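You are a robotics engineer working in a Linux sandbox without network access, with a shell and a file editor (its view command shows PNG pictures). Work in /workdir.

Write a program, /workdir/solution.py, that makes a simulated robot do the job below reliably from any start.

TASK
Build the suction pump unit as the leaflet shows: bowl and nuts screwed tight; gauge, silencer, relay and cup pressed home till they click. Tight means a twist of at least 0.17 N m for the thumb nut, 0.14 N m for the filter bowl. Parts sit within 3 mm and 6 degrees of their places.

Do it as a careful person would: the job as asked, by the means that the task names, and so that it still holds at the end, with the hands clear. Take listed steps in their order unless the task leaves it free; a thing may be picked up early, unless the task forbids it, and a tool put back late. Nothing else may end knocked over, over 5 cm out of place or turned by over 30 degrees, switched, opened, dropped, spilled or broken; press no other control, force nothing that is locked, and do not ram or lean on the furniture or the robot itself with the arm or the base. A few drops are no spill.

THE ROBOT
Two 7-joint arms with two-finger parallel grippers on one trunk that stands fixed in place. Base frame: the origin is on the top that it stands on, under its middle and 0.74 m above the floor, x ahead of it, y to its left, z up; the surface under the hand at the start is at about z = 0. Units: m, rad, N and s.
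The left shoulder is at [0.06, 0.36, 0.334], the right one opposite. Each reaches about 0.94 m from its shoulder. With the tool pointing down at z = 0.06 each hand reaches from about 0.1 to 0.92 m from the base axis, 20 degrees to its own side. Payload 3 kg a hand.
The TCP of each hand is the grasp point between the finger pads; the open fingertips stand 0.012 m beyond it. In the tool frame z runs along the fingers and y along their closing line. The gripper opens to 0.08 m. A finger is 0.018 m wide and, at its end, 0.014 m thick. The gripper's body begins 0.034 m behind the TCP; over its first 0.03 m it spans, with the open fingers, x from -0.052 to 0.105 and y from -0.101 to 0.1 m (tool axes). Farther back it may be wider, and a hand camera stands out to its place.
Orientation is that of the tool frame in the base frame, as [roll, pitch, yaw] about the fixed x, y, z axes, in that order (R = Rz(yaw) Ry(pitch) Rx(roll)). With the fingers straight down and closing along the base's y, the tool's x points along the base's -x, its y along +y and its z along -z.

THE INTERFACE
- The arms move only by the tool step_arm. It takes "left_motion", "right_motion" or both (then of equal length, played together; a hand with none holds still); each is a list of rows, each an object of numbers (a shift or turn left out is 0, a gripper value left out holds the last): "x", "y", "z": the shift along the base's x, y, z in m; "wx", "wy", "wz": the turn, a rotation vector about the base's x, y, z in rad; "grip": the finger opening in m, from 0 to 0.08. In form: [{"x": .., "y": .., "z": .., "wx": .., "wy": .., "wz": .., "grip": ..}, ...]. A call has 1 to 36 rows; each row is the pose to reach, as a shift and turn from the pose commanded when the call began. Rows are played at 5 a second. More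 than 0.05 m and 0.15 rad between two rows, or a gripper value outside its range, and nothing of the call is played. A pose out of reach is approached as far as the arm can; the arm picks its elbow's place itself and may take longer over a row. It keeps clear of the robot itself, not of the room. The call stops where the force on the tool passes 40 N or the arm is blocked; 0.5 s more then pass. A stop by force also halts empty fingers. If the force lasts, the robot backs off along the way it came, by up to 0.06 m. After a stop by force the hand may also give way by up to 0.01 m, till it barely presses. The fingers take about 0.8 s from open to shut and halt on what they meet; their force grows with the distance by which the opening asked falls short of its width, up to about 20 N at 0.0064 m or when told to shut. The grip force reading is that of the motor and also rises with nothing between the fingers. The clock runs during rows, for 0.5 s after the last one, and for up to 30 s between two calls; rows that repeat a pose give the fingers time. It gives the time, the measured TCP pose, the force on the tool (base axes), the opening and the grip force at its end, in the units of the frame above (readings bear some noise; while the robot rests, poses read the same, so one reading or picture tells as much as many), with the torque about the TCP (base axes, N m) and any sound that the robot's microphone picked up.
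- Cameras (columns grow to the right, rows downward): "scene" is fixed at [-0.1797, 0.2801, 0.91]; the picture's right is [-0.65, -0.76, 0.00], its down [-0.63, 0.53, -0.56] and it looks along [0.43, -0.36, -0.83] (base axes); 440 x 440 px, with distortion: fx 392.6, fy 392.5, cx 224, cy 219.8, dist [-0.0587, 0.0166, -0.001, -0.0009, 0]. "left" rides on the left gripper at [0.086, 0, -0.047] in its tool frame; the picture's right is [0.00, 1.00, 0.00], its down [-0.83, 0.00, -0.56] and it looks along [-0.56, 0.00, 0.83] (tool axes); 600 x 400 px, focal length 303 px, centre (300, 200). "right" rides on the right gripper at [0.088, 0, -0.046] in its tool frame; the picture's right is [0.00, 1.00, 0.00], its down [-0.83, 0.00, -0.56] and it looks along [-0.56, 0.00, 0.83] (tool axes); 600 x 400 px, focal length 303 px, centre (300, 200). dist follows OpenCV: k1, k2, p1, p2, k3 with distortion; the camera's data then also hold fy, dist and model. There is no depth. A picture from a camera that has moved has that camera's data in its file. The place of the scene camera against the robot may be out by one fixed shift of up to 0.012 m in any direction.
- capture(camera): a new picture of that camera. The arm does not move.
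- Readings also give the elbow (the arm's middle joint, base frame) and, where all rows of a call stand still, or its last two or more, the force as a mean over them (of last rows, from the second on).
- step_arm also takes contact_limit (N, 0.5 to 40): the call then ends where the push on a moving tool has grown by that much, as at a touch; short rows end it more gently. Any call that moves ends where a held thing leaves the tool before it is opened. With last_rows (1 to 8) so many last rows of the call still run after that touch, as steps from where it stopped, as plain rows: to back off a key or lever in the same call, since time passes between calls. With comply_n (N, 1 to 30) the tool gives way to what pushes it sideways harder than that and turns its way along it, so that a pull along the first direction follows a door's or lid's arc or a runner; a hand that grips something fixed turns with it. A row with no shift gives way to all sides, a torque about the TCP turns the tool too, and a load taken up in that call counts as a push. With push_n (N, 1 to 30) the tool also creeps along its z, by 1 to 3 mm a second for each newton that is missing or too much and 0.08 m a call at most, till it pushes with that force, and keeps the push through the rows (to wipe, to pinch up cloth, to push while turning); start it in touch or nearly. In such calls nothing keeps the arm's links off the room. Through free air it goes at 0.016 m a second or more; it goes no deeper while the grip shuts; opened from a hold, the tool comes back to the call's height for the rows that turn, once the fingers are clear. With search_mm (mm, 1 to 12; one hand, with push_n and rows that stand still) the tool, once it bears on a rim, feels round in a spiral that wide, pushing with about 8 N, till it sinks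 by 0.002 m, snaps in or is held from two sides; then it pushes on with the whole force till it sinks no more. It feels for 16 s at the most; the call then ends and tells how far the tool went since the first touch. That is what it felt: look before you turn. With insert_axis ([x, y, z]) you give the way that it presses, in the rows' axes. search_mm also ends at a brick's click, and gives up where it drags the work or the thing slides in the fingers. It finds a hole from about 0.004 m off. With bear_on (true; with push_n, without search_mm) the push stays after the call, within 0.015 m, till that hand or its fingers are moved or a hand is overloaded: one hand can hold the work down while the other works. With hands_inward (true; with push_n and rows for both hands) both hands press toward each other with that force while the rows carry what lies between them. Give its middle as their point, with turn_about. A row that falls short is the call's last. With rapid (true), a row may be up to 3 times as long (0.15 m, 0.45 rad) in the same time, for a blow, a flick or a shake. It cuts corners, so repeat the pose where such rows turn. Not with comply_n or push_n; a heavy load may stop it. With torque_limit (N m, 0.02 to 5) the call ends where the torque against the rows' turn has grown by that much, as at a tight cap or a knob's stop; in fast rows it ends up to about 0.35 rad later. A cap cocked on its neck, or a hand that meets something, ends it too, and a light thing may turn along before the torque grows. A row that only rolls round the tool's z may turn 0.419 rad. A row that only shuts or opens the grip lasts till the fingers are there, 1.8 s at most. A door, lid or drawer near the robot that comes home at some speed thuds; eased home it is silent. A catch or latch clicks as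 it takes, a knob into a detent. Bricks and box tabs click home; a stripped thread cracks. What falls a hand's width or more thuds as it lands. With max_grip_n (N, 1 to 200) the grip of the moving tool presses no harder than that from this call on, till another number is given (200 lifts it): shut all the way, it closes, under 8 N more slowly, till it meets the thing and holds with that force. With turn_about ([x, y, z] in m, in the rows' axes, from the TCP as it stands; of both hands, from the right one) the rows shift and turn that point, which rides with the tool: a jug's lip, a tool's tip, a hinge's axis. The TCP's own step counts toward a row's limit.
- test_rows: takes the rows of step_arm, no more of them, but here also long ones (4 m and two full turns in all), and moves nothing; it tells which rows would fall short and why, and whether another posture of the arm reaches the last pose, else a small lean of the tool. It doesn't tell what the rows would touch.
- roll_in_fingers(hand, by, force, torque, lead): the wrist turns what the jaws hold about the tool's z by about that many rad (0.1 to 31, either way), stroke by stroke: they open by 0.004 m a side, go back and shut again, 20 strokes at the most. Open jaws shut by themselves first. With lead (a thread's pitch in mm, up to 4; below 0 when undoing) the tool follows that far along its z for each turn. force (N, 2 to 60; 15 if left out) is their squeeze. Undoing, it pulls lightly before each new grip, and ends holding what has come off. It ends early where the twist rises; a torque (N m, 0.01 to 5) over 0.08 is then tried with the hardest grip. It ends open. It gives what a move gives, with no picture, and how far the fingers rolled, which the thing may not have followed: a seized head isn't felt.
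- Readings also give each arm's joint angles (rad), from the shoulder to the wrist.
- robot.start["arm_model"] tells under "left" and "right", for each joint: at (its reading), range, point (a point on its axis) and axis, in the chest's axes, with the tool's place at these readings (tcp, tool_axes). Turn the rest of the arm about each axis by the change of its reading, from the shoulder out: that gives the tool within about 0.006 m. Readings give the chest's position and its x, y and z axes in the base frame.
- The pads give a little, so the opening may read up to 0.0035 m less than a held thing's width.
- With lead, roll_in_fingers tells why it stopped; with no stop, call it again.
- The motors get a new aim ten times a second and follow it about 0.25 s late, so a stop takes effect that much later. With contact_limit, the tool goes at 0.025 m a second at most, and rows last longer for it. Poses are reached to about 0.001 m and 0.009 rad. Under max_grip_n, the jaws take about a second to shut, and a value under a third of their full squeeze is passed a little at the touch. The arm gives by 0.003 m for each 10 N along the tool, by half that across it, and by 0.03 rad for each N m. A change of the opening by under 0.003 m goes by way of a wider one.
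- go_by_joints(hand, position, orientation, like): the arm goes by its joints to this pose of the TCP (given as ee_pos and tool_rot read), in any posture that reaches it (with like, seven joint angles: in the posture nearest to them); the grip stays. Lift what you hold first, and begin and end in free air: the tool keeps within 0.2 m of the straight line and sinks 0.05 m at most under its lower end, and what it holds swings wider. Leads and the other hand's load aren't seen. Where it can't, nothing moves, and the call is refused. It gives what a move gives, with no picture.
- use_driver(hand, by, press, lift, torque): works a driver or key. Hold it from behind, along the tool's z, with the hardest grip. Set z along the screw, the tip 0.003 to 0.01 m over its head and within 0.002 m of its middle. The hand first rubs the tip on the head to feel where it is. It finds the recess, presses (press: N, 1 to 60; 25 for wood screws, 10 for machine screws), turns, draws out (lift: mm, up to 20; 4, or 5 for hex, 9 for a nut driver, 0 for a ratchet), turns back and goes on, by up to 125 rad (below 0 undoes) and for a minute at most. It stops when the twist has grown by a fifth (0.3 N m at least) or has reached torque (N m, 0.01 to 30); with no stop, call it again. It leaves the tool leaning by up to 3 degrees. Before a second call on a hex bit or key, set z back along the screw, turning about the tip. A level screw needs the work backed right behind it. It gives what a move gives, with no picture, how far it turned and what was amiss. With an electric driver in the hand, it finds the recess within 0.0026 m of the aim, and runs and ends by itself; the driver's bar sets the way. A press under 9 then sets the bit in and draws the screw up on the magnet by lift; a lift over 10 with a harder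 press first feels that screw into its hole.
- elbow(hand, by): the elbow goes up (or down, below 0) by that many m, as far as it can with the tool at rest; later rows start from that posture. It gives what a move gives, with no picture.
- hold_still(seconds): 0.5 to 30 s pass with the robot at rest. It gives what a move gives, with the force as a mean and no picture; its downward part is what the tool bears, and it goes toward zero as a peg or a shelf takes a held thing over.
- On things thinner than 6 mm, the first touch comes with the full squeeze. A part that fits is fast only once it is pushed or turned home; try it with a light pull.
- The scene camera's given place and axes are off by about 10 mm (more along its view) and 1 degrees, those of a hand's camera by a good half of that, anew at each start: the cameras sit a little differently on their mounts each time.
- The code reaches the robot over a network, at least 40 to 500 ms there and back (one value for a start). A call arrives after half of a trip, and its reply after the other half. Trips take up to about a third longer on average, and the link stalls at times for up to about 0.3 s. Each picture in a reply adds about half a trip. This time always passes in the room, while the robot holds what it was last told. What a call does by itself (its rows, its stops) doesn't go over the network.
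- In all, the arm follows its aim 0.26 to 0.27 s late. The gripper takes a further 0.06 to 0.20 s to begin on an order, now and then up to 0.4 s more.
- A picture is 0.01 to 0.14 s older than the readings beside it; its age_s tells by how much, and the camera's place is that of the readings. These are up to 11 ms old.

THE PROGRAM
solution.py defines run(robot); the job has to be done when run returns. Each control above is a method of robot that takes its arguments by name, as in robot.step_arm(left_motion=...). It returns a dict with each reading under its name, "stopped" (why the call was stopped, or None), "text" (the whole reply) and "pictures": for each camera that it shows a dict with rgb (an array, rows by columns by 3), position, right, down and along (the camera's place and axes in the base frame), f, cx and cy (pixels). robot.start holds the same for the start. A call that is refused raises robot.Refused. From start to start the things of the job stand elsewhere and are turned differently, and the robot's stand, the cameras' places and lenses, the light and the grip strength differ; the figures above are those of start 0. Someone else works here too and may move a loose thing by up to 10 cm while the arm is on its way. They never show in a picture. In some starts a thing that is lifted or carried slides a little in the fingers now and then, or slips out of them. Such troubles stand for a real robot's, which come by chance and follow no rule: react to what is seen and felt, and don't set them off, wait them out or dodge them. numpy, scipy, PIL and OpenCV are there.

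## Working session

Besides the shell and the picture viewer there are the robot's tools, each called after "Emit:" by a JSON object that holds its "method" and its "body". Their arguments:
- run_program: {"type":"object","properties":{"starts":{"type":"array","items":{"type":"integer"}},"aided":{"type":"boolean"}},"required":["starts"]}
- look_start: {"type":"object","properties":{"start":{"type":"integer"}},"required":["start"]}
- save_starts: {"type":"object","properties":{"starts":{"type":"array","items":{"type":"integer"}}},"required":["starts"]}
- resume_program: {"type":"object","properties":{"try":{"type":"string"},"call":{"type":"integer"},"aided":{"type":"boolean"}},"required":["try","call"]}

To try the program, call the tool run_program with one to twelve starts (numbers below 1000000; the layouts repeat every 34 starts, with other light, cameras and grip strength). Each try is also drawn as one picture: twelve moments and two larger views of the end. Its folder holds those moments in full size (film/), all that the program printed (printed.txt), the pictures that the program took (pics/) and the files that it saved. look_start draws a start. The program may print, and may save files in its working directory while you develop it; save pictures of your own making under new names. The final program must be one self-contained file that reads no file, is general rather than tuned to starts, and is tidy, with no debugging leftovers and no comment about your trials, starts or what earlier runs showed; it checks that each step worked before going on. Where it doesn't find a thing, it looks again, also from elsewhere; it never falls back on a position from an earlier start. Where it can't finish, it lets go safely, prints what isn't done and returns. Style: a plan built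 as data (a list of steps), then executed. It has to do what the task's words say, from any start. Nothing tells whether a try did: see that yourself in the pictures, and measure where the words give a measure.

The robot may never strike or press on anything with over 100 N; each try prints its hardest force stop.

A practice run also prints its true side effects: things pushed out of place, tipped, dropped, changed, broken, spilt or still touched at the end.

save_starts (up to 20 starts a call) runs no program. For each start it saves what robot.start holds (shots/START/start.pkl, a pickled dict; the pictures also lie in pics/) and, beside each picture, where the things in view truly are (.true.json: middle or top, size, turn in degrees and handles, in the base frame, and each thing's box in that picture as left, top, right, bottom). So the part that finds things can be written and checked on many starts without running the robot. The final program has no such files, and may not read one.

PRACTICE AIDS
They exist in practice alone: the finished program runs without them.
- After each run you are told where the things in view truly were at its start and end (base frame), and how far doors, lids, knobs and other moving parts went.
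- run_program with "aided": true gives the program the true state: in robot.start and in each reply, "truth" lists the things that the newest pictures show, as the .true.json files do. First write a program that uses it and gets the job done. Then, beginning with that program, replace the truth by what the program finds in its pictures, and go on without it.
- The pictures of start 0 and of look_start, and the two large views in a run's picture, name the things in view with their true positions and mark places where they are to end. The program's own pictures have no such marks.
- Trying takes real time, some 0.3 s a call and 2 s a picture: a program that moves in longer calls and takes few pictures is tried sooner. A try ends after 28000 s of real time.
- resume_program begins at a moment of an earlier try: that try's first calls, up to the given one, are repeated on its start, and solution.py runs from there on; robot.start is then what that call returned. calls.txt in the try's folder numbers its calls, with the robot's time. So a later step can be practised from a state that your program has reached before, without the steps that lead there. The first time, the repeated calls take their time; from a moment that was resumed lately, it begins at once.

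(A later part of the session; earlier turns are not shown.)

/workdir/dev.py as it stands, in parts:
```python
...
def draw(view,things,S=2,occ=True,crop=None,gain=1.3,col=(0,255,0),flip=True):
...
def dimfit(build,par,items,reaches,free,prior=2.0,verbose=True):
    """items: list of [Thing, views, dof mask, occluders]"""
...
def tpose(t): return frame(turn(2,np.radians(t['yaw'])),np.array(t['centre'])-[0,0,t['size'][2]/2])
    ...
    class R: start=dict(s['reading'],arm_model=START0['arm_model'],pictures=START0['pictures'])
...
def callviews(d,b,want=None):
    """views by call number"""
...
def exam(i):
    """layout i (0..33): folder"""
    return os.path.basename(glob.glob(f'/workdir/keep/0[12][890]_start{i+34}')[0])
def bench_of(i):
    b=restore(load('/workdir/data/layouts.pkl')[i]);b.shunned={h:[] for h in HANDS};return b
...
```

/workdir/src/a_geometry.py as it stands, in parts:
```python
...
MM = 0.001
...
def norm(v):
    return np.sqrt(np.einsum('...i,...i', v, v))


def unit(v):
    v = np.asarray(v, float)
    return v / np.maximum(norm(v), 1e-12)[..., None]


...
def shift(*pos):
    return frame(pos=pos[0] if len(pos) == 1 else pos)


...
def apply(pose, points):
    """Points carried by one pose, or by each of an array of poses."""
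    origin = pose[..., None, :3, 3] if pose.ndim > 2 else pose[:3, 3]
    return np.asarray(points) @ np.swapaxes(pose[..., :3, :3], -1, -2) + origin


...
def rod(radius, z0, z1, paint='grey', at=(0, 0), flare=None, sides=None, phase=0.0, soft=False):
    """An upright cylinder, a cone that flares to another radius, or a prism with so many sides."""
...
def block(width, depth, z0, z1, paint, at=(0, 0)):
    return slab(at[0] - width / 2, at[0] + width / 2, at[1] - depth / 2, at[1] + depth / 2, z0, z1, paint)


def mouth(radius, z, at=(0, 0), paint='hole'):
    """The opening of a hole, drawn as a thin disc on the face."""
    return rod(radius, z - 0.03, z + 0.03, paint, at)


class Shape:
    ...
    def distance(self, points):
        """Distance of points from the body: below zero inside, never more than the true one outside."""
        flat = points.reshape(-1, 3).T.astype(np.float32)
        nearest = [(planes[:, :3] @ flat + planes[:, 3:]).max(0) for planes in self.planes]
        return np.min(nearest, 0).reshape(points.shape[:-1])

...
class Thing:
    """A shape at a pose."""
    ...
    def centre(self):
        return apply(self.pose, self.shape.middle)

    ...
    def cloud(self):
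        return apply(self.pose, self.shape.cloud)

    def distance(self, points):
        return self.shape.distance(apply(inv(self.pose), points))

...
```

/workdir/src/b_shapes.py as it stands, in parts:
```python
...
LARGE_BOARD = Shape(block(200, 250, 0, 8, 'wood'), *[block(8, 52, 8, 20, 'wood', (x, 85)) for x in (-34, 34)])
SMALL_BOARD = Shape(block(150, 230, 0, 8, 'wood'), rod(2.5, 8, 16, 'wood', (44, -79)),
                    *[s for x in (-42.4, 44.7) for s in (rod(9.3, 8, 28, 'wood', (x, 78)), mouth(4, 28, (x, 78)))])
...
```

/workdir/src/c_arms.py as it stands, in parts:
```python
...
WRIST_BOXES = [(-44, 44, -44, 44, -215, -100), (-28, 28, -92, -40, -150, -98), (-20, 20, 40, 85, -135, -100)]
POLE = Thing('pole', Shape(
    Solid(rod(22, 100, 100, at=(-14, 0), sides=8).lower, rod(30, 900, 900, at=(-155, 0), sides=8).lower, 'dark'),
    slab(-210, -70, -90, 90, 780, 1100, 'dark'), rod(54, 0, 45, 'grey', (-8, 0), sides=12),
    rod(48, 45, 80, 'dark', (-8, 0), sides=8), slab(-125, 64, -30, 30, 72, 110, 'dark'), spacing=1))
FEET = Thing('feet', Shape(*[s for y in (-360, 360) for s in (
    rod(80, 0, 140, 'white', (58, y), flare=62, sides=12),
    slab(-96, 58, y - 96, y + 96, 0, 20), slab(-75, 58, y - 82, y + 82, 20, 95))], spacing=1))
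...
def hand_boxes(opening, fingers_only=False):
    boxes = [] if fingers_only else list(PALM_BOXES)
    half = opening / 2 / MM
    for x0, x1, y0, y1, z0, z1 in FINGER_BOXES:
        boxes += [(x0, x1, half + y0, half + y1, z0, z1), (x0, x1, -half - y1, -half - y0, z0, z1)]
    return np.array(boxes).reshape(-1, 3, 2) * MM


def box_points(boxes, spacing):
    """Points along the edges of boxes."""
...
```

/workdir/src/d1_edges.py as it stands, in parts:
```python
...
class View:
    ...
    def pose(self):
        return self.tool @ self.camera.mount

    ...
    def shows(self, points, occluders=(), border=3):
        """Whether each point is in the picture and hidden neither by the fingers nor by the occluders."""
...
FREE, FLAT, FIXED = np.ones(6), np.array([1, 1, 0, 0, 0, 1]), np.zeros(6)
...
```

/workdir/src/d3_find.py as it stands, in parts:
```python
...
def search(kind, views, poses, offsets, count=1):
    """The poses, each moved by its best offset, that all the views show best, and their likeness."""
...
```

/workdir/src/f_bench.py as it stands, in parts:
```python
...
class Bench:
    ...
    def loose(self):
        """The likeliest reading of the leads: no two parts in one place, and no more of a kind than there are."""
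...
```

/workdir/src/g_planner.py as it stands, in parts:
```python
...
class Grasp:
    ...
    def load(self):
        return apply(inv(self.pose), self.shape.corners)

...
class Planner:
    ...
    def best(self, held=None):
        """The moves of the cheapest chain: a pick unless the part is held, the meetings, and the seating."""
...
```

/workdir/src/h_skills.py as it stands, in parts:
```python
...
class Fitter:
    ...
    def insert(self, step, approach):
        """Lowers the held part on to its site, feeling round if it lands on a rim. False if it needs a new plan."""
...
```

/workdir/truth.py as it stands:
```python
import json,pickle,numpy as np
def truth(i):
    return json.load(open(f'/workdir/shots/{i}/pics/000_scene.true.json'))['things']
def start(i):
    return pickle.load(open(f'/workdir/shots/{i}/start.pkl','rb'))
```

Emit:
{"method": "run_program", "body": {"starts": [15,21], "aided": true}}

```text
start 15: the program ran to its end; ended at 37 s after 139 calls; force stops 0; side effects: none; picture: runs/021_start15/film.png
truly, at the start (base frame, m): pump chassis middle [0.31, -0.57, 0.041], turned -90.0 degrees; vacuum pump middle [0.367, -0.328, 0.038], turned 38.0 degrees; clamp plate middle [0.43, -0.32, 0.023], turned -90.0 degrees; filter element middle [0.159, -0.921, 0.015], turned 10.0 degrees; valve coil middle [0.157, -0.791, 0.015], turned 52.0 degrees; thumb nut middle [0.435, -0.17, 0.007], turned 35.0 degrees; thumb nut middle [0.408, -0.416, 0.015], turned -131.0 degrees; thumb nut middle [0.296, -0.262, 0.015], turned 165.0 degrees; filter bowl middle [0.177, -0.596, 0.024], turned 156.0 degrees; vacuum gauge middle [0.182, -0.508, 0.021], turned 158.0 degrees; bronze silencer middle [0.407, -0.697, 0.022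], turned 0.0 degrees; relay middle [0.457, -0.592, 0.016], turned 146.0 degrees; suction cup middle [0.42, -0.906, 0.014], turned -59.0 degrees; red plug middle [0.41, -0.054, 0.008], turned -90.0 degrees; yellow plug middle [0.41, 0.014, 0.008], turned -90.0 degrees; red plug middle [0.41, -0.126, 0.008], turned -90.0 degrees
truly, at the end (base frame, m): pump chassis middle [0.31, -0.57, 0.041], turned -90.0 degrees; rubber pad middle [0.228, -0.293, 0.014], turned -25.0 degrees; vacuum pump middle [0.367, -0.328, 0.038], turned 38.0 degrees; clamp plate middle [0.43, -0.32, 0.023], turned -90.0 degrees; filter element middle [0.159, -0.921, 0.015], turned 10.0 degrees; valve coil middle [0.157, -0.791, 0.015], turned 52.0 degrees; thumb nut middle [0.435, -0.17, 0.007], turned 35.0 degrees; thumb nut middle [0.408, -0.416, 0.015], turned -131.0 degrees; thumb nut middle [0.296, -0.262, 0.015], turned 165.0 degrees; filter bowl middle [0.177, -0.596, 0.024], turned 156.0 degrees; vacuum gauge middle [0.182, -0.508, 0.021], turned 158.0 degrees; bronze silencer middle [0.407, -0.697, 0.022], turned 0.0 degrees; relay middle [0.457, -0.592, 0.016], turned 146.0 degrees; suction cup middle [0.42, -0.906, 0.014], turned -59.0 degrees
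133

start 21: the program ran to its end; ended at 69 s after 127 calls; force stops 0; side effects: none; picture: runs/021_start21/film.png
truly, at the start (base frame, m): pump chassis middle [0.31, -0.47, 0.041], turned -90.0 degrees; rubber pad middle [0.097, -0.197, 0.006], turned 64.0 degrees; vacuum pump middle [0.195, -0.224, 0.034], turned 35.0 degrees; clamp plate middle [0.43, -0.22, 0.023], turned -90.0 degrees; filter element middle [0.107, -0.764, 0.023], turned 54.0 degrees; valve coil middle [0.449, -0.633, 0.015], turned 164.0 degrees; thumb nut middle [0.291, -0.248, 0.015], turned -77.0 degrees; thumb nut middle [0.432, -0.327, 0.011], turned 174.0 degrees; thumb nut middle [0.193, -0.415, 0.007], turned -166.0 degrees; filter bowl middle [0.1, -0.678, 0.032], turned 95.0 degrees; vacuum gauge middle [0.454, -0.416, 0.021], turned 45.0 degrees; bronze silencer middle [0.098, -0.723, 0.016], turned -118.0 degrees; relay middle [0.294, -0.084, 0.016], turned -87.0 degrees; suction cup middle [0.189, -0.478, 0.014], turned 177.0 degrees; small parts board middle [0.204, -0.697, 0.014], turned -83.0 degrees; red plug middle [0.41, -0.026, 0.008], turned -90.0 degrees
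truly, at the end (base frame, m): pump chassis middle [0.31, -0.47, 0.041], turned -90.0 degrees; rubber pad middle [0.097, -0.197, 0.006], turned 64.0 degrees; vacuum pump middle [0.195, -0.224, 0.034], turned 35.0 degrees; clamp plate middle [0.43, -0.22, 0.023], turned -90.0 degrees; filter element middle [0.107, -0.764, 0.023], turned 54.0 degrees; valve coil middle [0.449, -0.633, 0.015], turned 164.0 degrees; thumb nut middle [0.291, -0.248, 0.015], turned -77.0 degrees; thumb nut middle [0.432, -0.327, 0.011], turned 174.0 degrees; thumb nut middle [0.193, -0.415, 0.007], turned -166.0 degrees; filter bowl middle [0.1, -0.678, 0.032], turned 95.0 degrees; vacuum gauge middle [0.454, -0.416, 0.021], turned 45.0 degrees; bronze silencer middle [0.098, -0.723, 0.016], turned -118.0 degrees; relay middle [0.294, -0.084, 0.016], turned -87.0 degrees
123
```

```bash
cd /workdir && cp -r runs/021_* keep/ && python3 - <<'E'
import pickle
O=pickle.load(open('keep/021_start15/out.pkl','rb'))
for o in O[:6]: print(o['hand'],o['ob'],round(o['phi'],2),o['lean'],str(o['test']['text'])[:650].replace('\n',' | '),'\n')
E
```

```text
right feet -1.5 0.3 right hand would fall short: row 2, 22, 23, 24, 25, 26, 27, 28, 29, 30, 31, 32, 33, 34, 35 (row 2: joint 1, 4 at its end (1 is at the shoulder); short by 0.01 m and 0.0 rad; no clear posture reaches the last pose from here; it does with the tool turned by [0.227, 0.122, 0.035] rad about the base axes) 

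right feet -0.2 0.9 right hand would fall short: row 17, 18, 19, 20, 21, 22, 23, 24, 25, 26, 27, 28, 29, 30, 31, 32, 33, 34, 35 (row 17: the arm would meet the robot's body; short by 0.004 m and 0.0 rad; no clear posture reaches the last pose from here) 

left feet 0.51 0.6 left hand would fall short: row 1, 2, 3, 4, 5, 6, 7, 8, 9, 10, 11, 12, 13, 14, 15, 16, 17, 18, 19, 20, 21, 22, 23, 24, 25, 26, 27, 28, 29, 30, 31, 32, 33, 34, 35 (row 1: the arm would meet the robot's body; short by 0.43 m and 1.396 rad; no clear posture reaches the last pose from here) 

left pole -0.38 0.6 left hand would fall short: row 1, 2, 3, 4, 5, 6, 7, 8, 9, 10, 11, 12, 13, 14, 15, 16, 17, 18, 19, 20, 21, 22, 23, 24, 25, 26, 27, 28, 29, 30, 31, 32, 33, 34, 35 (row 1: the arm would meet the robot's body; short by 0.264 m and 0.716 rad; another posture of the arm reaches the last pose) 

right feet 0.53 0.3 right hand would fall short: row 1, 2, 3, 4, 5, 6, 7, 8, 9, 10, 11, 12, 13, 14, 15, 16, 17, 18, 19, 20, 21, 22, 23, 24, 25, 26, 27, 28, 29, 30, 31, 32, 33, 34, 35 (row 1: the arm would meet the robot's body; short by 0.039 m and 0.192 rad; no clear posture reaches the last pose from here) 

right feet 0.92 0.3 right hand would fall short: row 14, 15, 16, 17, 18, 19, 20, 21, 22, 23, 24, 25, 26, 27, 28, 29, 30, 31, 32, 33, 34, 35 (row 14: the arm would meet the robot's body; short by 0.005 m and 0.0 rad; no clear posture reaches the last pose from here; it does with the tool turned by [-0.419, 0.314, 0.0] rad about the base axes) 
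```

```bash
cd /workdir && cat > t45.py <<'E'
from dev import *
O=load('keep/021_start15/out.pkl')+load('keep/021_start21/out.pkl');R=[]
for o in O:
    t=o['test']['text'];m=re.search(r'short: row ([\d, ]+) \((.*)',t)
    ob=FEET if o['ob']=='feet' else POLE
    if not m: k=35
    else:
        rows=[int(x) for x in m[1].split(',')]
        if 35 not in rows: k=35
        else:
            k=35
            while k-1 in rows: k-=1
            k-=1
    if k<3: continue
    why=m[2][:40] if m else 'ok'
    P=o['line'][min(k,34)]
    B=hand_boxes(o['o']);groups=dict(palm=B[:2],bump=B[2:3],cam=B[3:5],fing=B[5:])
    g={n:ob.distance(apply(P,box_points(b,.004))).min()*1e3 for n,b in groups.items()}
    g['wrist']=ob.distance(apply(P,box_points(np.reshape(WRIST_BOXES,(-1,3,2))*MM,.01))).min()*1e3
    R.append((o['ob'],o['hand'],min(g,key=g.get),o['phi'],o['lean'],k,g,why))
for r in sorted(R,key=lambda r:r[:4]):
    if 'joint' in r[7]: continue
    print(r[0],r[1][0],r[2],'phi %.1f l%.1f k%d'%r[3:6],' '.join('%s%.0f'%(n[0],v) for n,v in r[6].items()),end=' | ')
E
python3 t45.py | fold -w 2000
```

```text
feet l bump phi 0.7 l0.3 k10 p49 b32 c104 f48 w63 | feet l bump phi 0.7 l0.0 k10 p46 b32 c106 f67 w47 | feet l bump phi 0.9 l0.3 k10 p44 b31 c104 f48 w49 | feet l bump phi 0.9 l0.0 k8 p47 b35 c109 f71 w50 | feet l bump phi 1.3 l0.0 k17 p38 b21 c74 f45 w38 | feet l cam phi 0.0 l0.0 k10 p109 b154 c31 f122 w100 | feet l cam phi 0.0 l0.6 k16 p79 b115 c19 f66 w106 | feet l cam phi 0.1 l0.3 k13 p99 b140 c26 f94 w108 | feet l cam phi 0.1 l0.0 k11 p107 b153 c30 f118 w99 | feet l cam phi 0.1 l0.3 k15 p98 b141 c22 f92 w106 | feet l cam phi 0.2 l0.3 k17 p47 b105 c20 f49 w67 | feet l cam phi 0.2 l0.9 k16 p62 b92 c20 f31 w107 | feet l cam phi 0.3 l0.6 k16 p82 b120 c20 f62 w110 | feet l cam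 phi 0.4 l0.3 k13 p99 b143 c25 f93 w108 | feet l cam phi 0.4 l0.3 k14 p70 b125 c25 f79 w87 | feet l cam phi 0.4 l0.6 k15 p82 b120 c22 f63 w110 | feet l cam phi 0.7 l0.0 k9 p90 b160 c34 f125 w99 | feet l cam phi 0.7 l0.3 k12 p78 b146 c28 f97 w99 | feet l cam phi 0.7 l0.3 k13 p85 b133 c25 f83 w94 | feet l cam phi 0.9 l0.0 k9 p80 b122 c33 f89 w72 | feet l cam phi 1.0 l0.6 k15 p63 b95 c21 f62 w79 | feet l cam phi 1.0 l0.3 k13 p68 b103 c27 f67 w75 | feet l cam phi 1.0 l0.3 k14 p67 b99 c27 f67 w77 | feet l cam phi 1.1 l0.6 k21 p52 b81 c18 f45 w75 | feet l cam phi 1.1 l0.3 k18 p68 b99 c25 f67 w78 | feet l cam phi 1.2 l0.6 k29 p54 b80 c20 f39 w75 | feet l cam phi 1.4 l0.3 k24 p69 b110 c18 f69 w78 | feet l fing phi 0.8 l0.9 k21 p38 b34 c85 f10 w72 | feet l fing phi 0.8 l0.9 k8 p58 b101 c40 f35 w101 | feet l fing phi 1.0 l0.6 k21 p37 b31 c88 f22 w52 | feet l fing phi 1.1 l0.3 k16 p41 b32 c81 f32 w51 | feet l fing phi 1.3 l0.9 k28 p44 b62 c18 f12 w78 | feet l palm phi 0.5 l0.6 k10 p31 b103 c89 f44 w80 | feet l palm phi 0.5 l0.9 k4 p43 b97 c84 f49 w102 | feet l palm phi 0.8 l0.6 k12 p28 b84 c88 f42 w71 | feet l palm phi 1.0 l0.9 k15 p29 b89 c79 f33 w68 | feet l palm phi 1.0 l0.9 k14 p39 b64 c97 f43 w74 | feet r cam phi -1.7 l0.6 k33 p43 b79 c4 f26 w71 | feet r cam phi -1.6 l0.9 k31 p35 b55 c6 f6 w74 | feet
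 r cam phi -1.5 l0.3 k28 p59 b104 c-3 f61 w73 | feet r cam phi -1.4 l0.6 k33 p48 b71 c7 f31 w63 | feet r cam phi -1.3 l0.0 k31 p67 b108 c13 f78 w61 | feet r cam phi -1.3 l0.6 k34 p41 b71 c8 f33 w66 | feet r cam phi -1.2 l0.6 k34 p51 b71 c10 f32 w66 | feet r cam phi -1.1 l0.9 k29 p37 b53 c8 f18 w67 | feet r cam phi -0.8 l0.6 k19 p56 b113 c13 f56 w86 | feet r cam phi -0.8 l0.0 k12 p84 b150 c27 f112 w85 | feet r cam phi -0.6 l0.3 k16 p90 b134 c19 f94 w101 | feet r cam phi -0.6 l0.6 k18 p73 b112 c16 f60 w104 | feet r cam phi -0.5 l0.9 k19 p56 b85 c15 f28 w102 | feet r cam phi -0.3 l0.3 k14 p94 b140 c24 f88 w102 | feet r cam phi -0.2 l0.0 k11 p107 b155 c28 f120 w98 | feet r cam phi -0.2 l0.9 k16 p59 b90 c19 f28 w105 | feet r cam phi -0.2 l0.9 k19 p55 b85 c13 f24 w101 | feet r cam phi -0.2 l0.3 k14 p98 b141 c23 f92 w106 | feet r cam phi -0.0 l0.0 k11 p106 b151 c28 f123 w97 | feet r cam phi 0.1 l0.3 k15 p96 b137 c23 f90 w105 | feet r cam phi 0.1 l0.9 k21 p52 b80 c15 f28 w97 | feet r cam phi 0.5 l0.9 k14 p59 b88 c24 f29 w102 | feet r cam phi 0.7 l0.9 k15 p52 b94 c22 f33 w91 | feet r cam phi 0.9 l0.3 k13 p72 b125 c26 f75 w78 | feet r cam phi 0.9 l0.3 k13 p69 b118 c27 f79 w79 | feet r cam phi 1.0 l0.9 k14 p50 b82 c23 f33 w80 | feet r cam phi 1.0 l0.6 k14 p64 b97 c23 f46 w81 | feet r cam phi 1.3 l0.3 k24 p65 b105 c14 f65 w75 | feet r cam phi 1.6 l0.0 k16 p87 b131 c19 f101 w81 | feet r cam phi 1.7 l0.6 k27 p52 b90 c18 f37 w81 | feet r cam phi 1.9 l0.0 k29 p50 b116 c10 f84 w61 | feet r cam phi 1.9 l0.3 k27 p44 b101 c-1 f52 w65 | feet r fing phi -1.7 l0.9 k27 p32 b28 c72 f7 w76 | feet r fing phi -1.6 l0.9 k35 p20 b13 c57 f-8 w62 | feet r fing phi -1.6 l0.9 k26 p27 b42 c77 f13 w67 | feet r fing phi -1.6 l0.9 k33 p30 b55 c3 f-1 w74 | feet r fing phi -1.6 l0.9 k32 p38 b57 c7 f6 w77 | feet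 r fing phi -1.4 l0.9 k35 p27 b16 c58 f-7 w62 | feet r fing phi -1.3 l0.9 k35 p25 b15 c50 f-2 w56 | feet r fing phi -1.0 l0.9 k34 p30 b30 c79 f10 w60 | feet r fing phi -1.0 l0.9 k14 p34 b88 c72 f33 
w74 | feet r fing phi -0.8 l0.9 k26 p31 b23 c74 f4 w67 | feet r fing phi -0.6 l0.9 k12 p44 b63 c102 f28 w97 | feet r fing phi -0.3 l0.9 k15 p50 b42 c94 f22 w95 | feet r fing phi -0.3 l0.9 k14 p55 b47 c98 f23 w100 | feet r fing phi -0.2 l0.9 k24 p36 b28 c79 f4 w81 | feet r fing phi -0.1 l0.9 k12 p53 b88 c33 f28 w101 | feet r fing phi -0.1 l0.9 k17 p50 b42 c92 f19 w94 | feet r fing phi 0.3 l0.6 k14 p44 b33 c98 f26 w72 | feet r fing phi 0.7 l0.9 k11 p56 b89 c34 f33 w103 | feet r fing phi 0.9 l0.9 k4 p43 b100 c68 f42 w90 | feet r palm phi -0.4 l0.9 k7 p38 b93 c85 f38 w97 | feet r palm phi -0.3 l0.9 k3 p45 b80 c116 f46 w102 | feet r palm phi -0.3 l0.6 k12 p27 b98 c104 f41 w83 | feet r palm phi -0.1 l0.6 k14 p24 b83 c118 f46 w79 | feet r palm phi 0.0 l0.0 k15 p22 b108 c58 f68 w43 | feet r palm phi 0.6 l0.0 k12 p28 b121 c120 f88 w53 | feet r palm phi 1.0 l0.6 k12 p27 b100 c54 f44 w72 | feet r palm phi 1.2 l0.3 k20 p28 b89 c82 f54 w52 | pole l cam phi -0.5 l0.9 k35 p38 b64 c13 f34 w67 | pole l cam phi -0.4 l0.3 k35 p57 b99 c-3 f60 w57 | pole l cam phi -0.4 l0.3 k35 p56 b101 c-6 f57 w55 | pole l cam phi -0.3 l0.6 k35 p54 b96 c-4 f50 w71 | pole l cam phi -0.3 l0.6 k35 p45 b89 c2 f43 w63 | pole l cam phi -0.3 l0.6 k35 p44 b89 c7 f35 w63 | pole l cam phi -0.3 l0.0 k35 p25 b95 c21 f59 w37 | pole l cam phi -0.3 l0.6 k35 p45 b90 c4 f38 w64 | pole l cam phi -0.2 l0.6 k35 p44 b90 c-4 f42 w65 | pole l cam phi -0.2 l0.0 k35 p53 b108 c-11 f71 w40 | pole l cam phi -0.1 l0.0 k35 p57 b110 c-14 f76 w44 | pole l cam phi 0.1 l0.6 k35 p45 b90 c7 f37 w67 | pole l cam phi 0.2 l0.3 k35 p55 b105 c-5 f58 w57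 | pole l cam phi 0.2 l0.6 k35 p46 b91 c-3 f41 w68 | pole l cam phi 0.5 l0.3 k35 p57 b87 c-1 f56 w56 | pole l cam phi 0.6 l0.3 k35 p58 b90 c1 f65 w58 | pole l palm phi -0.4 l0.6 k35 p-2 b45 c21 f3 w40 | pole l palm phi -0.2 l0.6 k35 p-5 b28 c82 f11 w40 | pole l palm phi -0.2 l0.6 k35 p1 b64 c39 f19 w47 | pole l palm phi 0.0 l0.9 k35 p-2 b46 c17 f4 w44 | pole l palm phi 0.3 l0.3 k35 p0 b65 c24 f
19 w20 | pole l palm phi 0.4 l0.6 k35 p-7 b45 c87 f16 w39 | 
```

```bash
cd /workdir && cat > t46.py <<'E'
from dev import *
from scipy.optimize import least_squares
O=load('keep/021_start15/out.pkl')+load('keep/021_start21/out.pkl');D=[]
for o in O:
    t=o['test']['text'];m=re.search(r'short: row ([\d, ]+) \((.*)',t)
    if o['ob']!='feet' or not m: continue
    rows=[int(x) for x in m[1].split(',')]
    if 35 not in rows: continue
    k=35
    while k-1 in rows: k-=1
    if k<5 or k!=rows[0] or 'meet' not in m[2]: continue
    s=float(re.search(r'short by ([\d.]+) m',m[2])[1]);P=o['line'][k-1];d=unit((P[:3,3]-o['centre'])*[1,1,0])
    D.append((shift(s*d-o['centre'])@P,o,s))
print(len(D),Counter(d[2] for d in D))
B=hand_boxes(.03);G=[box_points(b,.005) for b in (B[:2],B[2:3],B[3:4],B[4:5])]
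PT=[[apply(P,g)*1e3 for g in G] for P,o,s in D]
def sd(p,x):
    x0,a,b,h,r,tp=x[:6]
    q=np.c_[np.abs(p[:,0]-x0)-a+r,np.abs(p[:,1])-b+r]
    d2=norm(np.maximum(q,0))+np.minimum(q.max(1),0)-r+tp*p[:,2]/100
    w=np.c_[d2,p[:,2]-h];return norm(np.maximum(w,0))+np.minimum(w.max(1),0)
def res(x): return np.array([min(sd(p,x).min()-m for p,m in zip(P,[25,*x[6:]])) for P in PT])
r=least_squares(res,[-40,115,85,140,50,5,25,20,20],loss='soft_l1',f_scale=1.5);print(r.x);e=res(r.x);print(np.percentile(e,[0,5,25,50,75,95,100]))
for (P,o,s),v,pt in zip(D,e,PT):
    if abs(v)>4: print(o['hand'],'%.1f l%.1f %.1f'%(o['phi'],o['lean'],v),[round(sd(p,r.x).min()) for p in pt])
E
python3 t46.py
```

```text
87 Counter({0.004: 37, 0.005: 29, 0.003: 20, 0.006: 1})
[-64.034 167.892  96.018 143.585  82.434  21.057  16.763   7.364  20.   ]
[-24.717 -14.055  -4.605  -0.237   5.225  11.833  17.879]
right 0.9 l0.3 5.5 [87, 130, 13, 48]
right -0.8 l0.6 -11.5 [54, 91, -4, 32]
right -0.3 l0.9 5.0 [30, 24, 75, 72]
left 1.0 l0.3 8.3 [90, 133, 16, 51]
right -1.2 l0.6 -5.9 [60, 96, 1, 38]
left 0.1 l0.0 5.7 [96, 142, 13, 45]
right -1.6 l0.9 5.8 [31, 51, 91, 93]
left 0.7 l0.0 -4.5 [39, 12, 136, 88]
left 0.0 l0.0 7.5 [98, 143, 15, 47]
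right -1.7 l0.9 13.2 [38, 40, 91, 89]
right -0.1 l0.9 11.4 [36, 31, 81, 78]
left 0.9 l0.0 9.2 [100, 145, 17, 48]
right 1.0 l0.6 -14.0 [11, 80, 62, 82]
right 1.3 l0.3 4.8 [87, 129, 12, 48]
right -1.7 l0.6 -8.0 [55, 94, -1, 36]
left 1.3 l0.0 7.6 [51, 24, 148, 100]
right -0.6 l0.9 8.3 [33, 45, 90, 85]
left 0.8 l0.9 -4.6 [20, 14, 65, 62]
right -0.6 l0.6 -4.6 [61, 98, 3, 39]
right -0.3 l0.9 12.0 [37, 31, 82, 79]
left 1.0 l0.9 10.6 [36, 69, 106, 103]
right -0.1 l0.9 9.1 [35, 65, 16, 47]
right 0.7 l0.9 13.9 [39, 71, 35, 60]
left 1.0 l0.9 10.7 [36, 88, 80, 99]
right 1.2 l0.3 -9.7 [15, 99, 100, 112]
right 1.0 l0.9 6.7 [50, 77, 14, 46]
left 0.7 l0.0 8.4 [99, 144, 16, 48]
right -0.2 l0.9 -9.4 [16, 10, 60, 57]
right -1.4 l0.6 -6.2 [54, 91, 1, 38]
left 0.7 l0.3 -4.0 [35, 13, 121, 85]
right -0.0 l0.0 6.2 [97, 142, 14, 46]
right 0.0 l0.0 -24.7 [0, 90, 39, 54]
left 0.8 l0.9 17.9 [43, 80, 55, 79]
right 1.6 l0.0 17.7 [107, 153, 25, 57]
right -1.1 l0.9 -10.5 [34, 61, -3, 30]
right -0.6 l0.3 -6.5 [75, 118, 1, 36]
left 0.2 l0.3 -6.3 [29, 85, 1, 31]
right 0.6 l0.0 -15.9 [9, 102, 100, 108]
left 0.7 l0.3 4.3 [68, 115, 12, 46]
right -1.3 l0.6 -11.7 [54, 91, -4, 32]
left 1.0 l0.3 8.4 [90, 133, 16, 51]
right 0.9 l0.9 6.2 [31, 80, 87, 97]
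right -1.6 l0.9 -4.9 [38, 67, 2, 36]
right -0.5 l0.9 -7.6 [37, 64, 0, 33]
right -0.3 l0.6 -14.1 [11, 80, 84, 96]
left 0.8 l0.6 -6.7 [18, 71, 116, 108]
left 0.5 l0.6 -8.1 [17, 84, 92, 102]
right -0.8 l0.9 -15.4 [10, 4, 54, 51]
right -1.5 l0.3 -5.2 [77, 119, 2, 38]
right -0.1 l0.6 -18.9 [6, 66, 98, 97]
left 0.5 l0.9 4.4 [29, 77, 86, 95]
```

```bash
cd /workdir && cat >> t46.py <<'E'
PS=np.array([P for P,o,s in D]);PS[:,:3,3]*=1e3
tt=np.linspace(-1,1,21)
def seg(p,a,b):
    t=np.clip(((p-a)@(b-a))/((b-a)@(b-a)+1e-9),0,1);return norm(p-a-t[...,None]*(b-a))
def parts(x):
    x1,z1,x2,z2,dr,L,zc,rh,xc,zc2,rc,xb,zb,rb,x3,z3=x
    pts=np.vstack([np.c_[0*tt,L*tt,zc+0*tt],[xc,0,zc2],[xb,0,zb]]);rad=np.r_[np.full(21,rh),rc,rb]
    W=apply(PS,pts)
    d=np.minimum(seg(W,np.array([x1,0,z1]),np.array([x2,0,z2])),seg(W,np.array([x3,0,z3]),np.array([0,0,300]))+dr)-rad
    return d
def res2(x): return parts(x).min(1)
rng=np.random.default_rng(0);best=[]
x0=np.array([-60,50,-10,60,20,60,-60,140,90,-54,130,-35,-60,120,0,120.])
for k in range(60):
    r=least_squares(lambda x:np.r_[res2(x),(x-x0)*.01],x0+rng.normal(0,15,16),loss='soft_l1',f_scale=1.)
    best.append((r.cost,r.x))
best.sort(key=first)
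for c,x in best[:3]: print(round(c,1),x.round(),np.percentile(res2(x),[0,5,25,50,75,95,100]).round(1))
E
python3 t46.py | tail -3
```

```text
257.9 [-56.  38.   5. 123.  37.  46. -54. 155.  94. -71. 115. -46. -56. 115.   3. 132.] [-10.9  -7.1  -2.3  -0.    3.1   7.9  11.6]
258.0 [-57.  55.   5. 121.  22.  47. -54. 153.  95. -70. 113. -51. -55. 109.  18. 112.] [-10.5  -7.2  -2.4  -0.2   3.5   7.9  11.9]
258.2 [-63.  51.   5. 121.  41.  47. -54. 153.  95. -69. 113. -53. -55. 107. -21. 124.] [-10.6  -7.2  -2.5  -0.2   3.5   7.9  11.9]
```

```bash
cd /workdir
cat >> t46.py <<'E'
def parts(x):
    x1,z1,x2,z2,L,zc,rh,xc,zc2,rc,xb,zb,rb=x
    pts=np.vstack([np.c_[0*tt,L*tt,zc+0*tt][::10],[xc,0,zc2],[xb,0,zb]]);rad=np.r_[np.full(3,rh),rc,rb]
    return seg(apply(PS,pts),np.array([x1,0,z1]),np.array([x2,0,z2]))-rad
x0=np.array([-57,50,5,121,47,-54,153,95,-70,113,-50,-55,110.])
r=least_squares(lambda x:np.r_[res2(x),(x-x0)*.03],x0,loss='soft_l1',f_scale=2.)
print(r.x.round(),np.percentile(res2(r.x),[0,5,25,50,75,95,100]).round(1))
E
sed -i 's/for k in range(60)/for k in range(1)/' t46.py; python3 t46.py | tail -1
python3 - <<'E'
import sys;sys.path.insert(0,'/workdir')
from dev import *
for i in range(34):
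    b=bench_of(i);print(i,[('L' if t.shape is LARGE_BOARD else 'S')+'%.0f'%np.degrees(np.arctan2(t.pose[1,0],t.pose[0,0])) for t in b.boards],end='; ')
E
```

```text
[-54.  47.   5. 124.  48. -53. 153.  94. -71. 115. -55. -56. 106.] [-10.4  -7.1  -2.6  -0.1   3.3   7.7  11.6]
0 ['S90', 'L-88']; 1 ['S90', 'L-89']; 2 ['S-95', 'L-90']; 3 ['S-90', 'L-90']; 4 ['S90', 'L-90']; 5 ['S-90', 'L-90']; 6 ['S82', 'L-90']; 7 ['S90', 'L-90']; 8 ['S-90', 'L-85']; 9 ['S-89', 'L90']; 10 ['S89', 'L-90']; 11 ['S96', 'L-90']; 12 ['S90', 'L-90']; 13 ['S89', 'L-90']; 14 ['S90', 'L-91']; 15 ['S90', 'L90']; 16 ['S-90', 'L-91']; 17 ['S-90', 'L89']; 18 ['S-90', 'L90']; 19 ['S67', 'L-90']; 20 ['S-90', 'L-90']; 21 ['S-83', 'L-90']; 22 ['S90', 'L-90']; 23 ['S90', 'L-90']; 24 ['S90', 'L-90']; 25 ['S90', 'L-91']; 26 ['S-90', 'L-90']; 27 ['S-90', 'L-90']; 28 ['S-83', 'L-90']; 29 ['S89', 'L90']; 30 ['S-91', 'L92']; 31 ['S-90', 'L-90']; 32 ['S89', 'L-88']; 33 ['S90', 'L-90']; 
```

```bash
cd /workdir && cat > t47.py <<'E'
from dev import *
ims=[]
for i in map(int,sys.argv[1:]):
    b=bench_of(i);V=callviews(exam(i),b);B=[t for t in b.boards if t.shape is SMALL_BOARD][0]
    v=max(V.values(),key=lambda v:v.shows(B.cloud()[::20],b.screens).mean()-norm(v.eye-B.centre))
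    ims.append(cv2.resize(draw(v,[B],S=2,crop=(B.centre,300)),(500,500)))
cv2.imwrite('pics/a.png',np.vstack([np.hstack(ims[:3]),np.hstack(ims[3:])]))
E
python3 t47.py 0 10 2 7 5 19
```

```text
(no output)
```

View /workdir/pics/a.png

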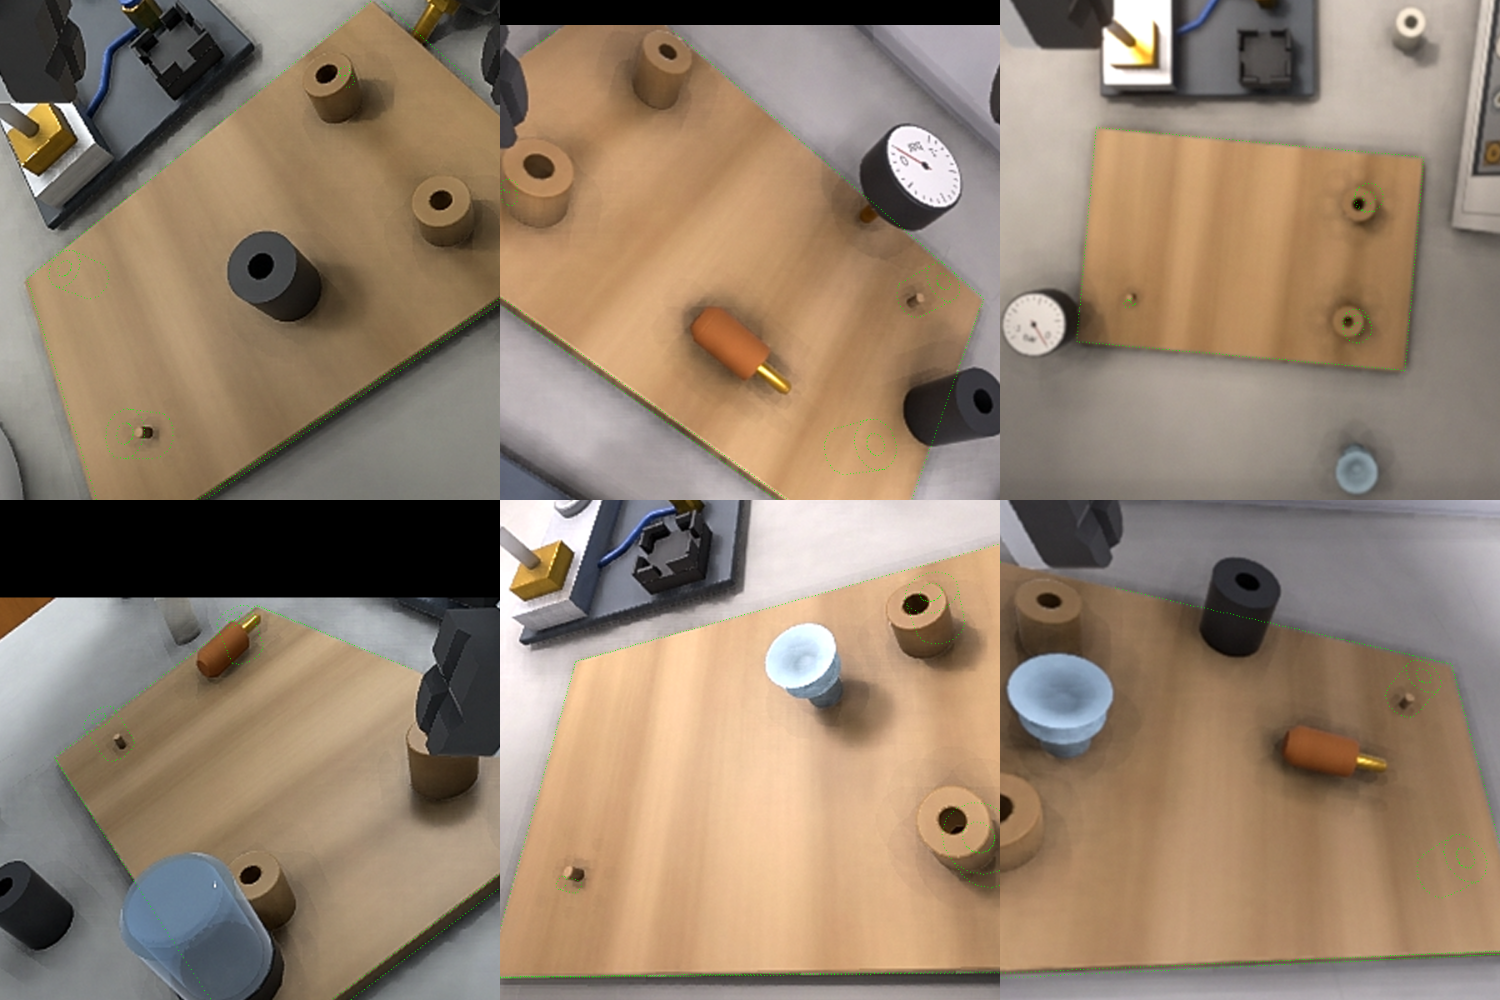

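```bash
cd /workdir && cat > t48.py <<'E'
from dev import *
def build(p): return [block(p['w'],p['d'],0,p['t'],'wood'),rod(2.5,8,p['hp'],'wood',(p['px'],p['py'])),
  rod(p['r1'],8,p['h1'],'wood',(p['x1'],p['y1']),sides=None),mouth(p['m1'],p['h1'],(p['x1'],p['y1'])),rod(p['r2'],8,p['h2'],'wood',(p['x2'],p['y2'])),mouth(p['m2'],p['h2'],(p['x2'],p['y2']))]
par=dict(w=150,d=230,t=8,hp=16,px=44,py=-79,r1=9.3,r2=9.3,h1=26,h2=26,x1=-42.4,x2=44.7,y1=78,y2=78,m1=4,m2=3.5)
items=[]
for i in (0,2,5,7,8,10,12,13,19,22,24,27,30):
    b=bench_of(i);V=callviews(exam(i),b);T=[t for v in V.values() for t in v.truth if t['name']=='small parts board'][-1]
    B=Thing('board',SMALL_BOARD,tpose(T));posts=apply(B.pose,np.array([[-42,78,28],[44,78,28],[44,-79,16]])*MM)
    vs=sorted([v for v in V.values() if v.shows(posts,b.screens,20).any()],key=lambda v:norm(v.eye-posts).min())[:6]
    items.append([B,vs,FLAT,b.screens+b.loose()+[b.chassis]])
dimfit(build,par,items,(8,6,5,4,3,2,2),par.keys())
pickle.dump(par,open('c0.pkl','wb'))
ims=[cv2.resize(draw(it[1][0],[it[0]],S=2,crop=(apply(it[0].pose,np.array([0,.078,.02])),220)),(400,400)) for it in items[:6]]
cv2.imwrite('pics/a.png',np.vstack([np.hstack(ims[:3]),np.hstack(ims[3:])]))
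E
cat > t49.py <<'E'
from dev import *
ims=[]
for i in (0,1,6,11,18,31,19,27,5,8):
    b=bench_of(i);V=callviews(exam(i),b);G=[t for t in b.loose() if t.name=='vacuum gauge'][0]
    vs=sorted([v for v in V.values() if v.shows(G.centre[None],b.screens,30).any()],key=lambda v:norm(v.eye-G.centre))[:1]
    ims+=[cv2.resize(draw(v,[G],S=3,crop=(G.centre,190)),(300,300),interpolation=cv2.INTER_AREA) for v in vs]
cv2.imwrite('pics/b.png',np.vstack([np.hstack(ims[:5]),np.hstack(ims[5:])]))
E
python3 t48.py & python3 t49.py; wait
```

```text
rms 0.52 {'w': 149.43, 'd': 229.33, 't': 7.97, 'hp': 13.96, 'px': 44.53, 'py': -78.96, 'r1': 9.14, 'r2': 9.12, 'h1': 26.74, 'h2': 27.35, 'x1': -41.84, 'x2': 44.28, 'y1': 77.69, 'y2': 77.47, 'm1': 3.96, 'm2': 3.42}
```

```bash
cd /workdir; ls; wc -l src/*; cat mk.sh
```

```text
c0.pkl
c1.pkl
data
dev.py
fake.py
keep
kin0.py
lg.sh
lib0.py
log.txt
mk.sh
o1.txt
o2.txt
pics
prof
runs
shots
solution.py
src
src_old1
start0
t1.py
t10.py
t11.py
t12.py
t13.py
t14.py
t15.py
t16.py
t17.py
t18.py
t19.py
t2.py
t20.py
t21.py
t22.py
t23.py
t24.py
t25.py
t26.py
t27.py
t28.py
t29.py
t3.py
t30.py
t31.py
t32.py
t33.py
t34.py
t35.py
t36.py
t37.py
t38.py
t39.py
t4.py
t40.py
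t41.py
t42.py
t43.py
t44.py
t45.py
t46.py
t47.py
t48.py
t49.py
t5.py
t6.py
t7.py
t8.py
t9.py
truth.py
viz.py
   287 src/a_geometry.py
   114 src/b_shapes.py
   274 src/c_arms.py
   185 src/d1_edges.py
   130 src/d2_colour.py
   129 src/d3_find.py
    95 src/d4_room.py
    73 src/e_body.py
    54 src/exp0.py
   313 src/f_bench.py
   269 src/g_planner.py
   312 src/h_skills.py
    34 src/i_plan.py
    73 src/kin.py
    94 src/x_collect.py
    18 src/x_exam.py
   130 src/x_exp1.py
    55 src/x_exp2.py
    36 src/x_exp3.py
    44 src/x_exp4.py
    25 src/x_exp5.py
   185 src/x_log.py
    66 src/x_survey0.py
  2995 total
#!/bin/sh
# usage: mk.sh [extra file]
cd /workdir && cat src/[a-w]*_*.py $@ > solution.py && python3 -c "import solution"
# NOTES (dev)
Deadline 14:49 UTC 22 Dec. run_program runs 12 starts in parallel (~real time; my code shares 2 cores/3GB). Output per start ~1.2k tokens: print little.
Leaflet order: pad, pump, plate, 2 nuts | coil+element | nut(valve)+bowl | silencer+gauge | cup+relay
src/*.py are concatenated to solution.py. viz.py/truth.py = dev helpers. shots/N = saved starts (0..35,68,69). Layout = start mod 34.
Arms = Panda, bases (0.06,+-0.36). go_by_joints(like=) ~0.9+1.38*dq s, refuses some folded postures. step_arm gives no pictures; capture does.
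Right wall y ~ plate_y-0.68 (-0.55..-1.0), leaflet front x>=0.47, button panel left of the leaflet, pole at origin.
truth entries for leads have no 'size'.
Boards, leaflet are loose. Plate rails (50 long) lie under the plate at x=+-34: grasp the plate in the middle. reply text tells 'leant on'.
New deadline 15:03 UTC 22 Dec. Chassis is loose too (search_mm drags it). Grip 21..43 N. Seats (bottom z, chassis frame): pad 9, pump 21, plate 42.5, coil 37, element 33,
valve nut touch 72.5 -> tight 66.5 (37 rad), bowl touch 31 -> 25 (19 rad), silencer 15 ('heard: snap', low force). search_mm=4 slid silencer off fitting. push_n=28 slides fingers.
```

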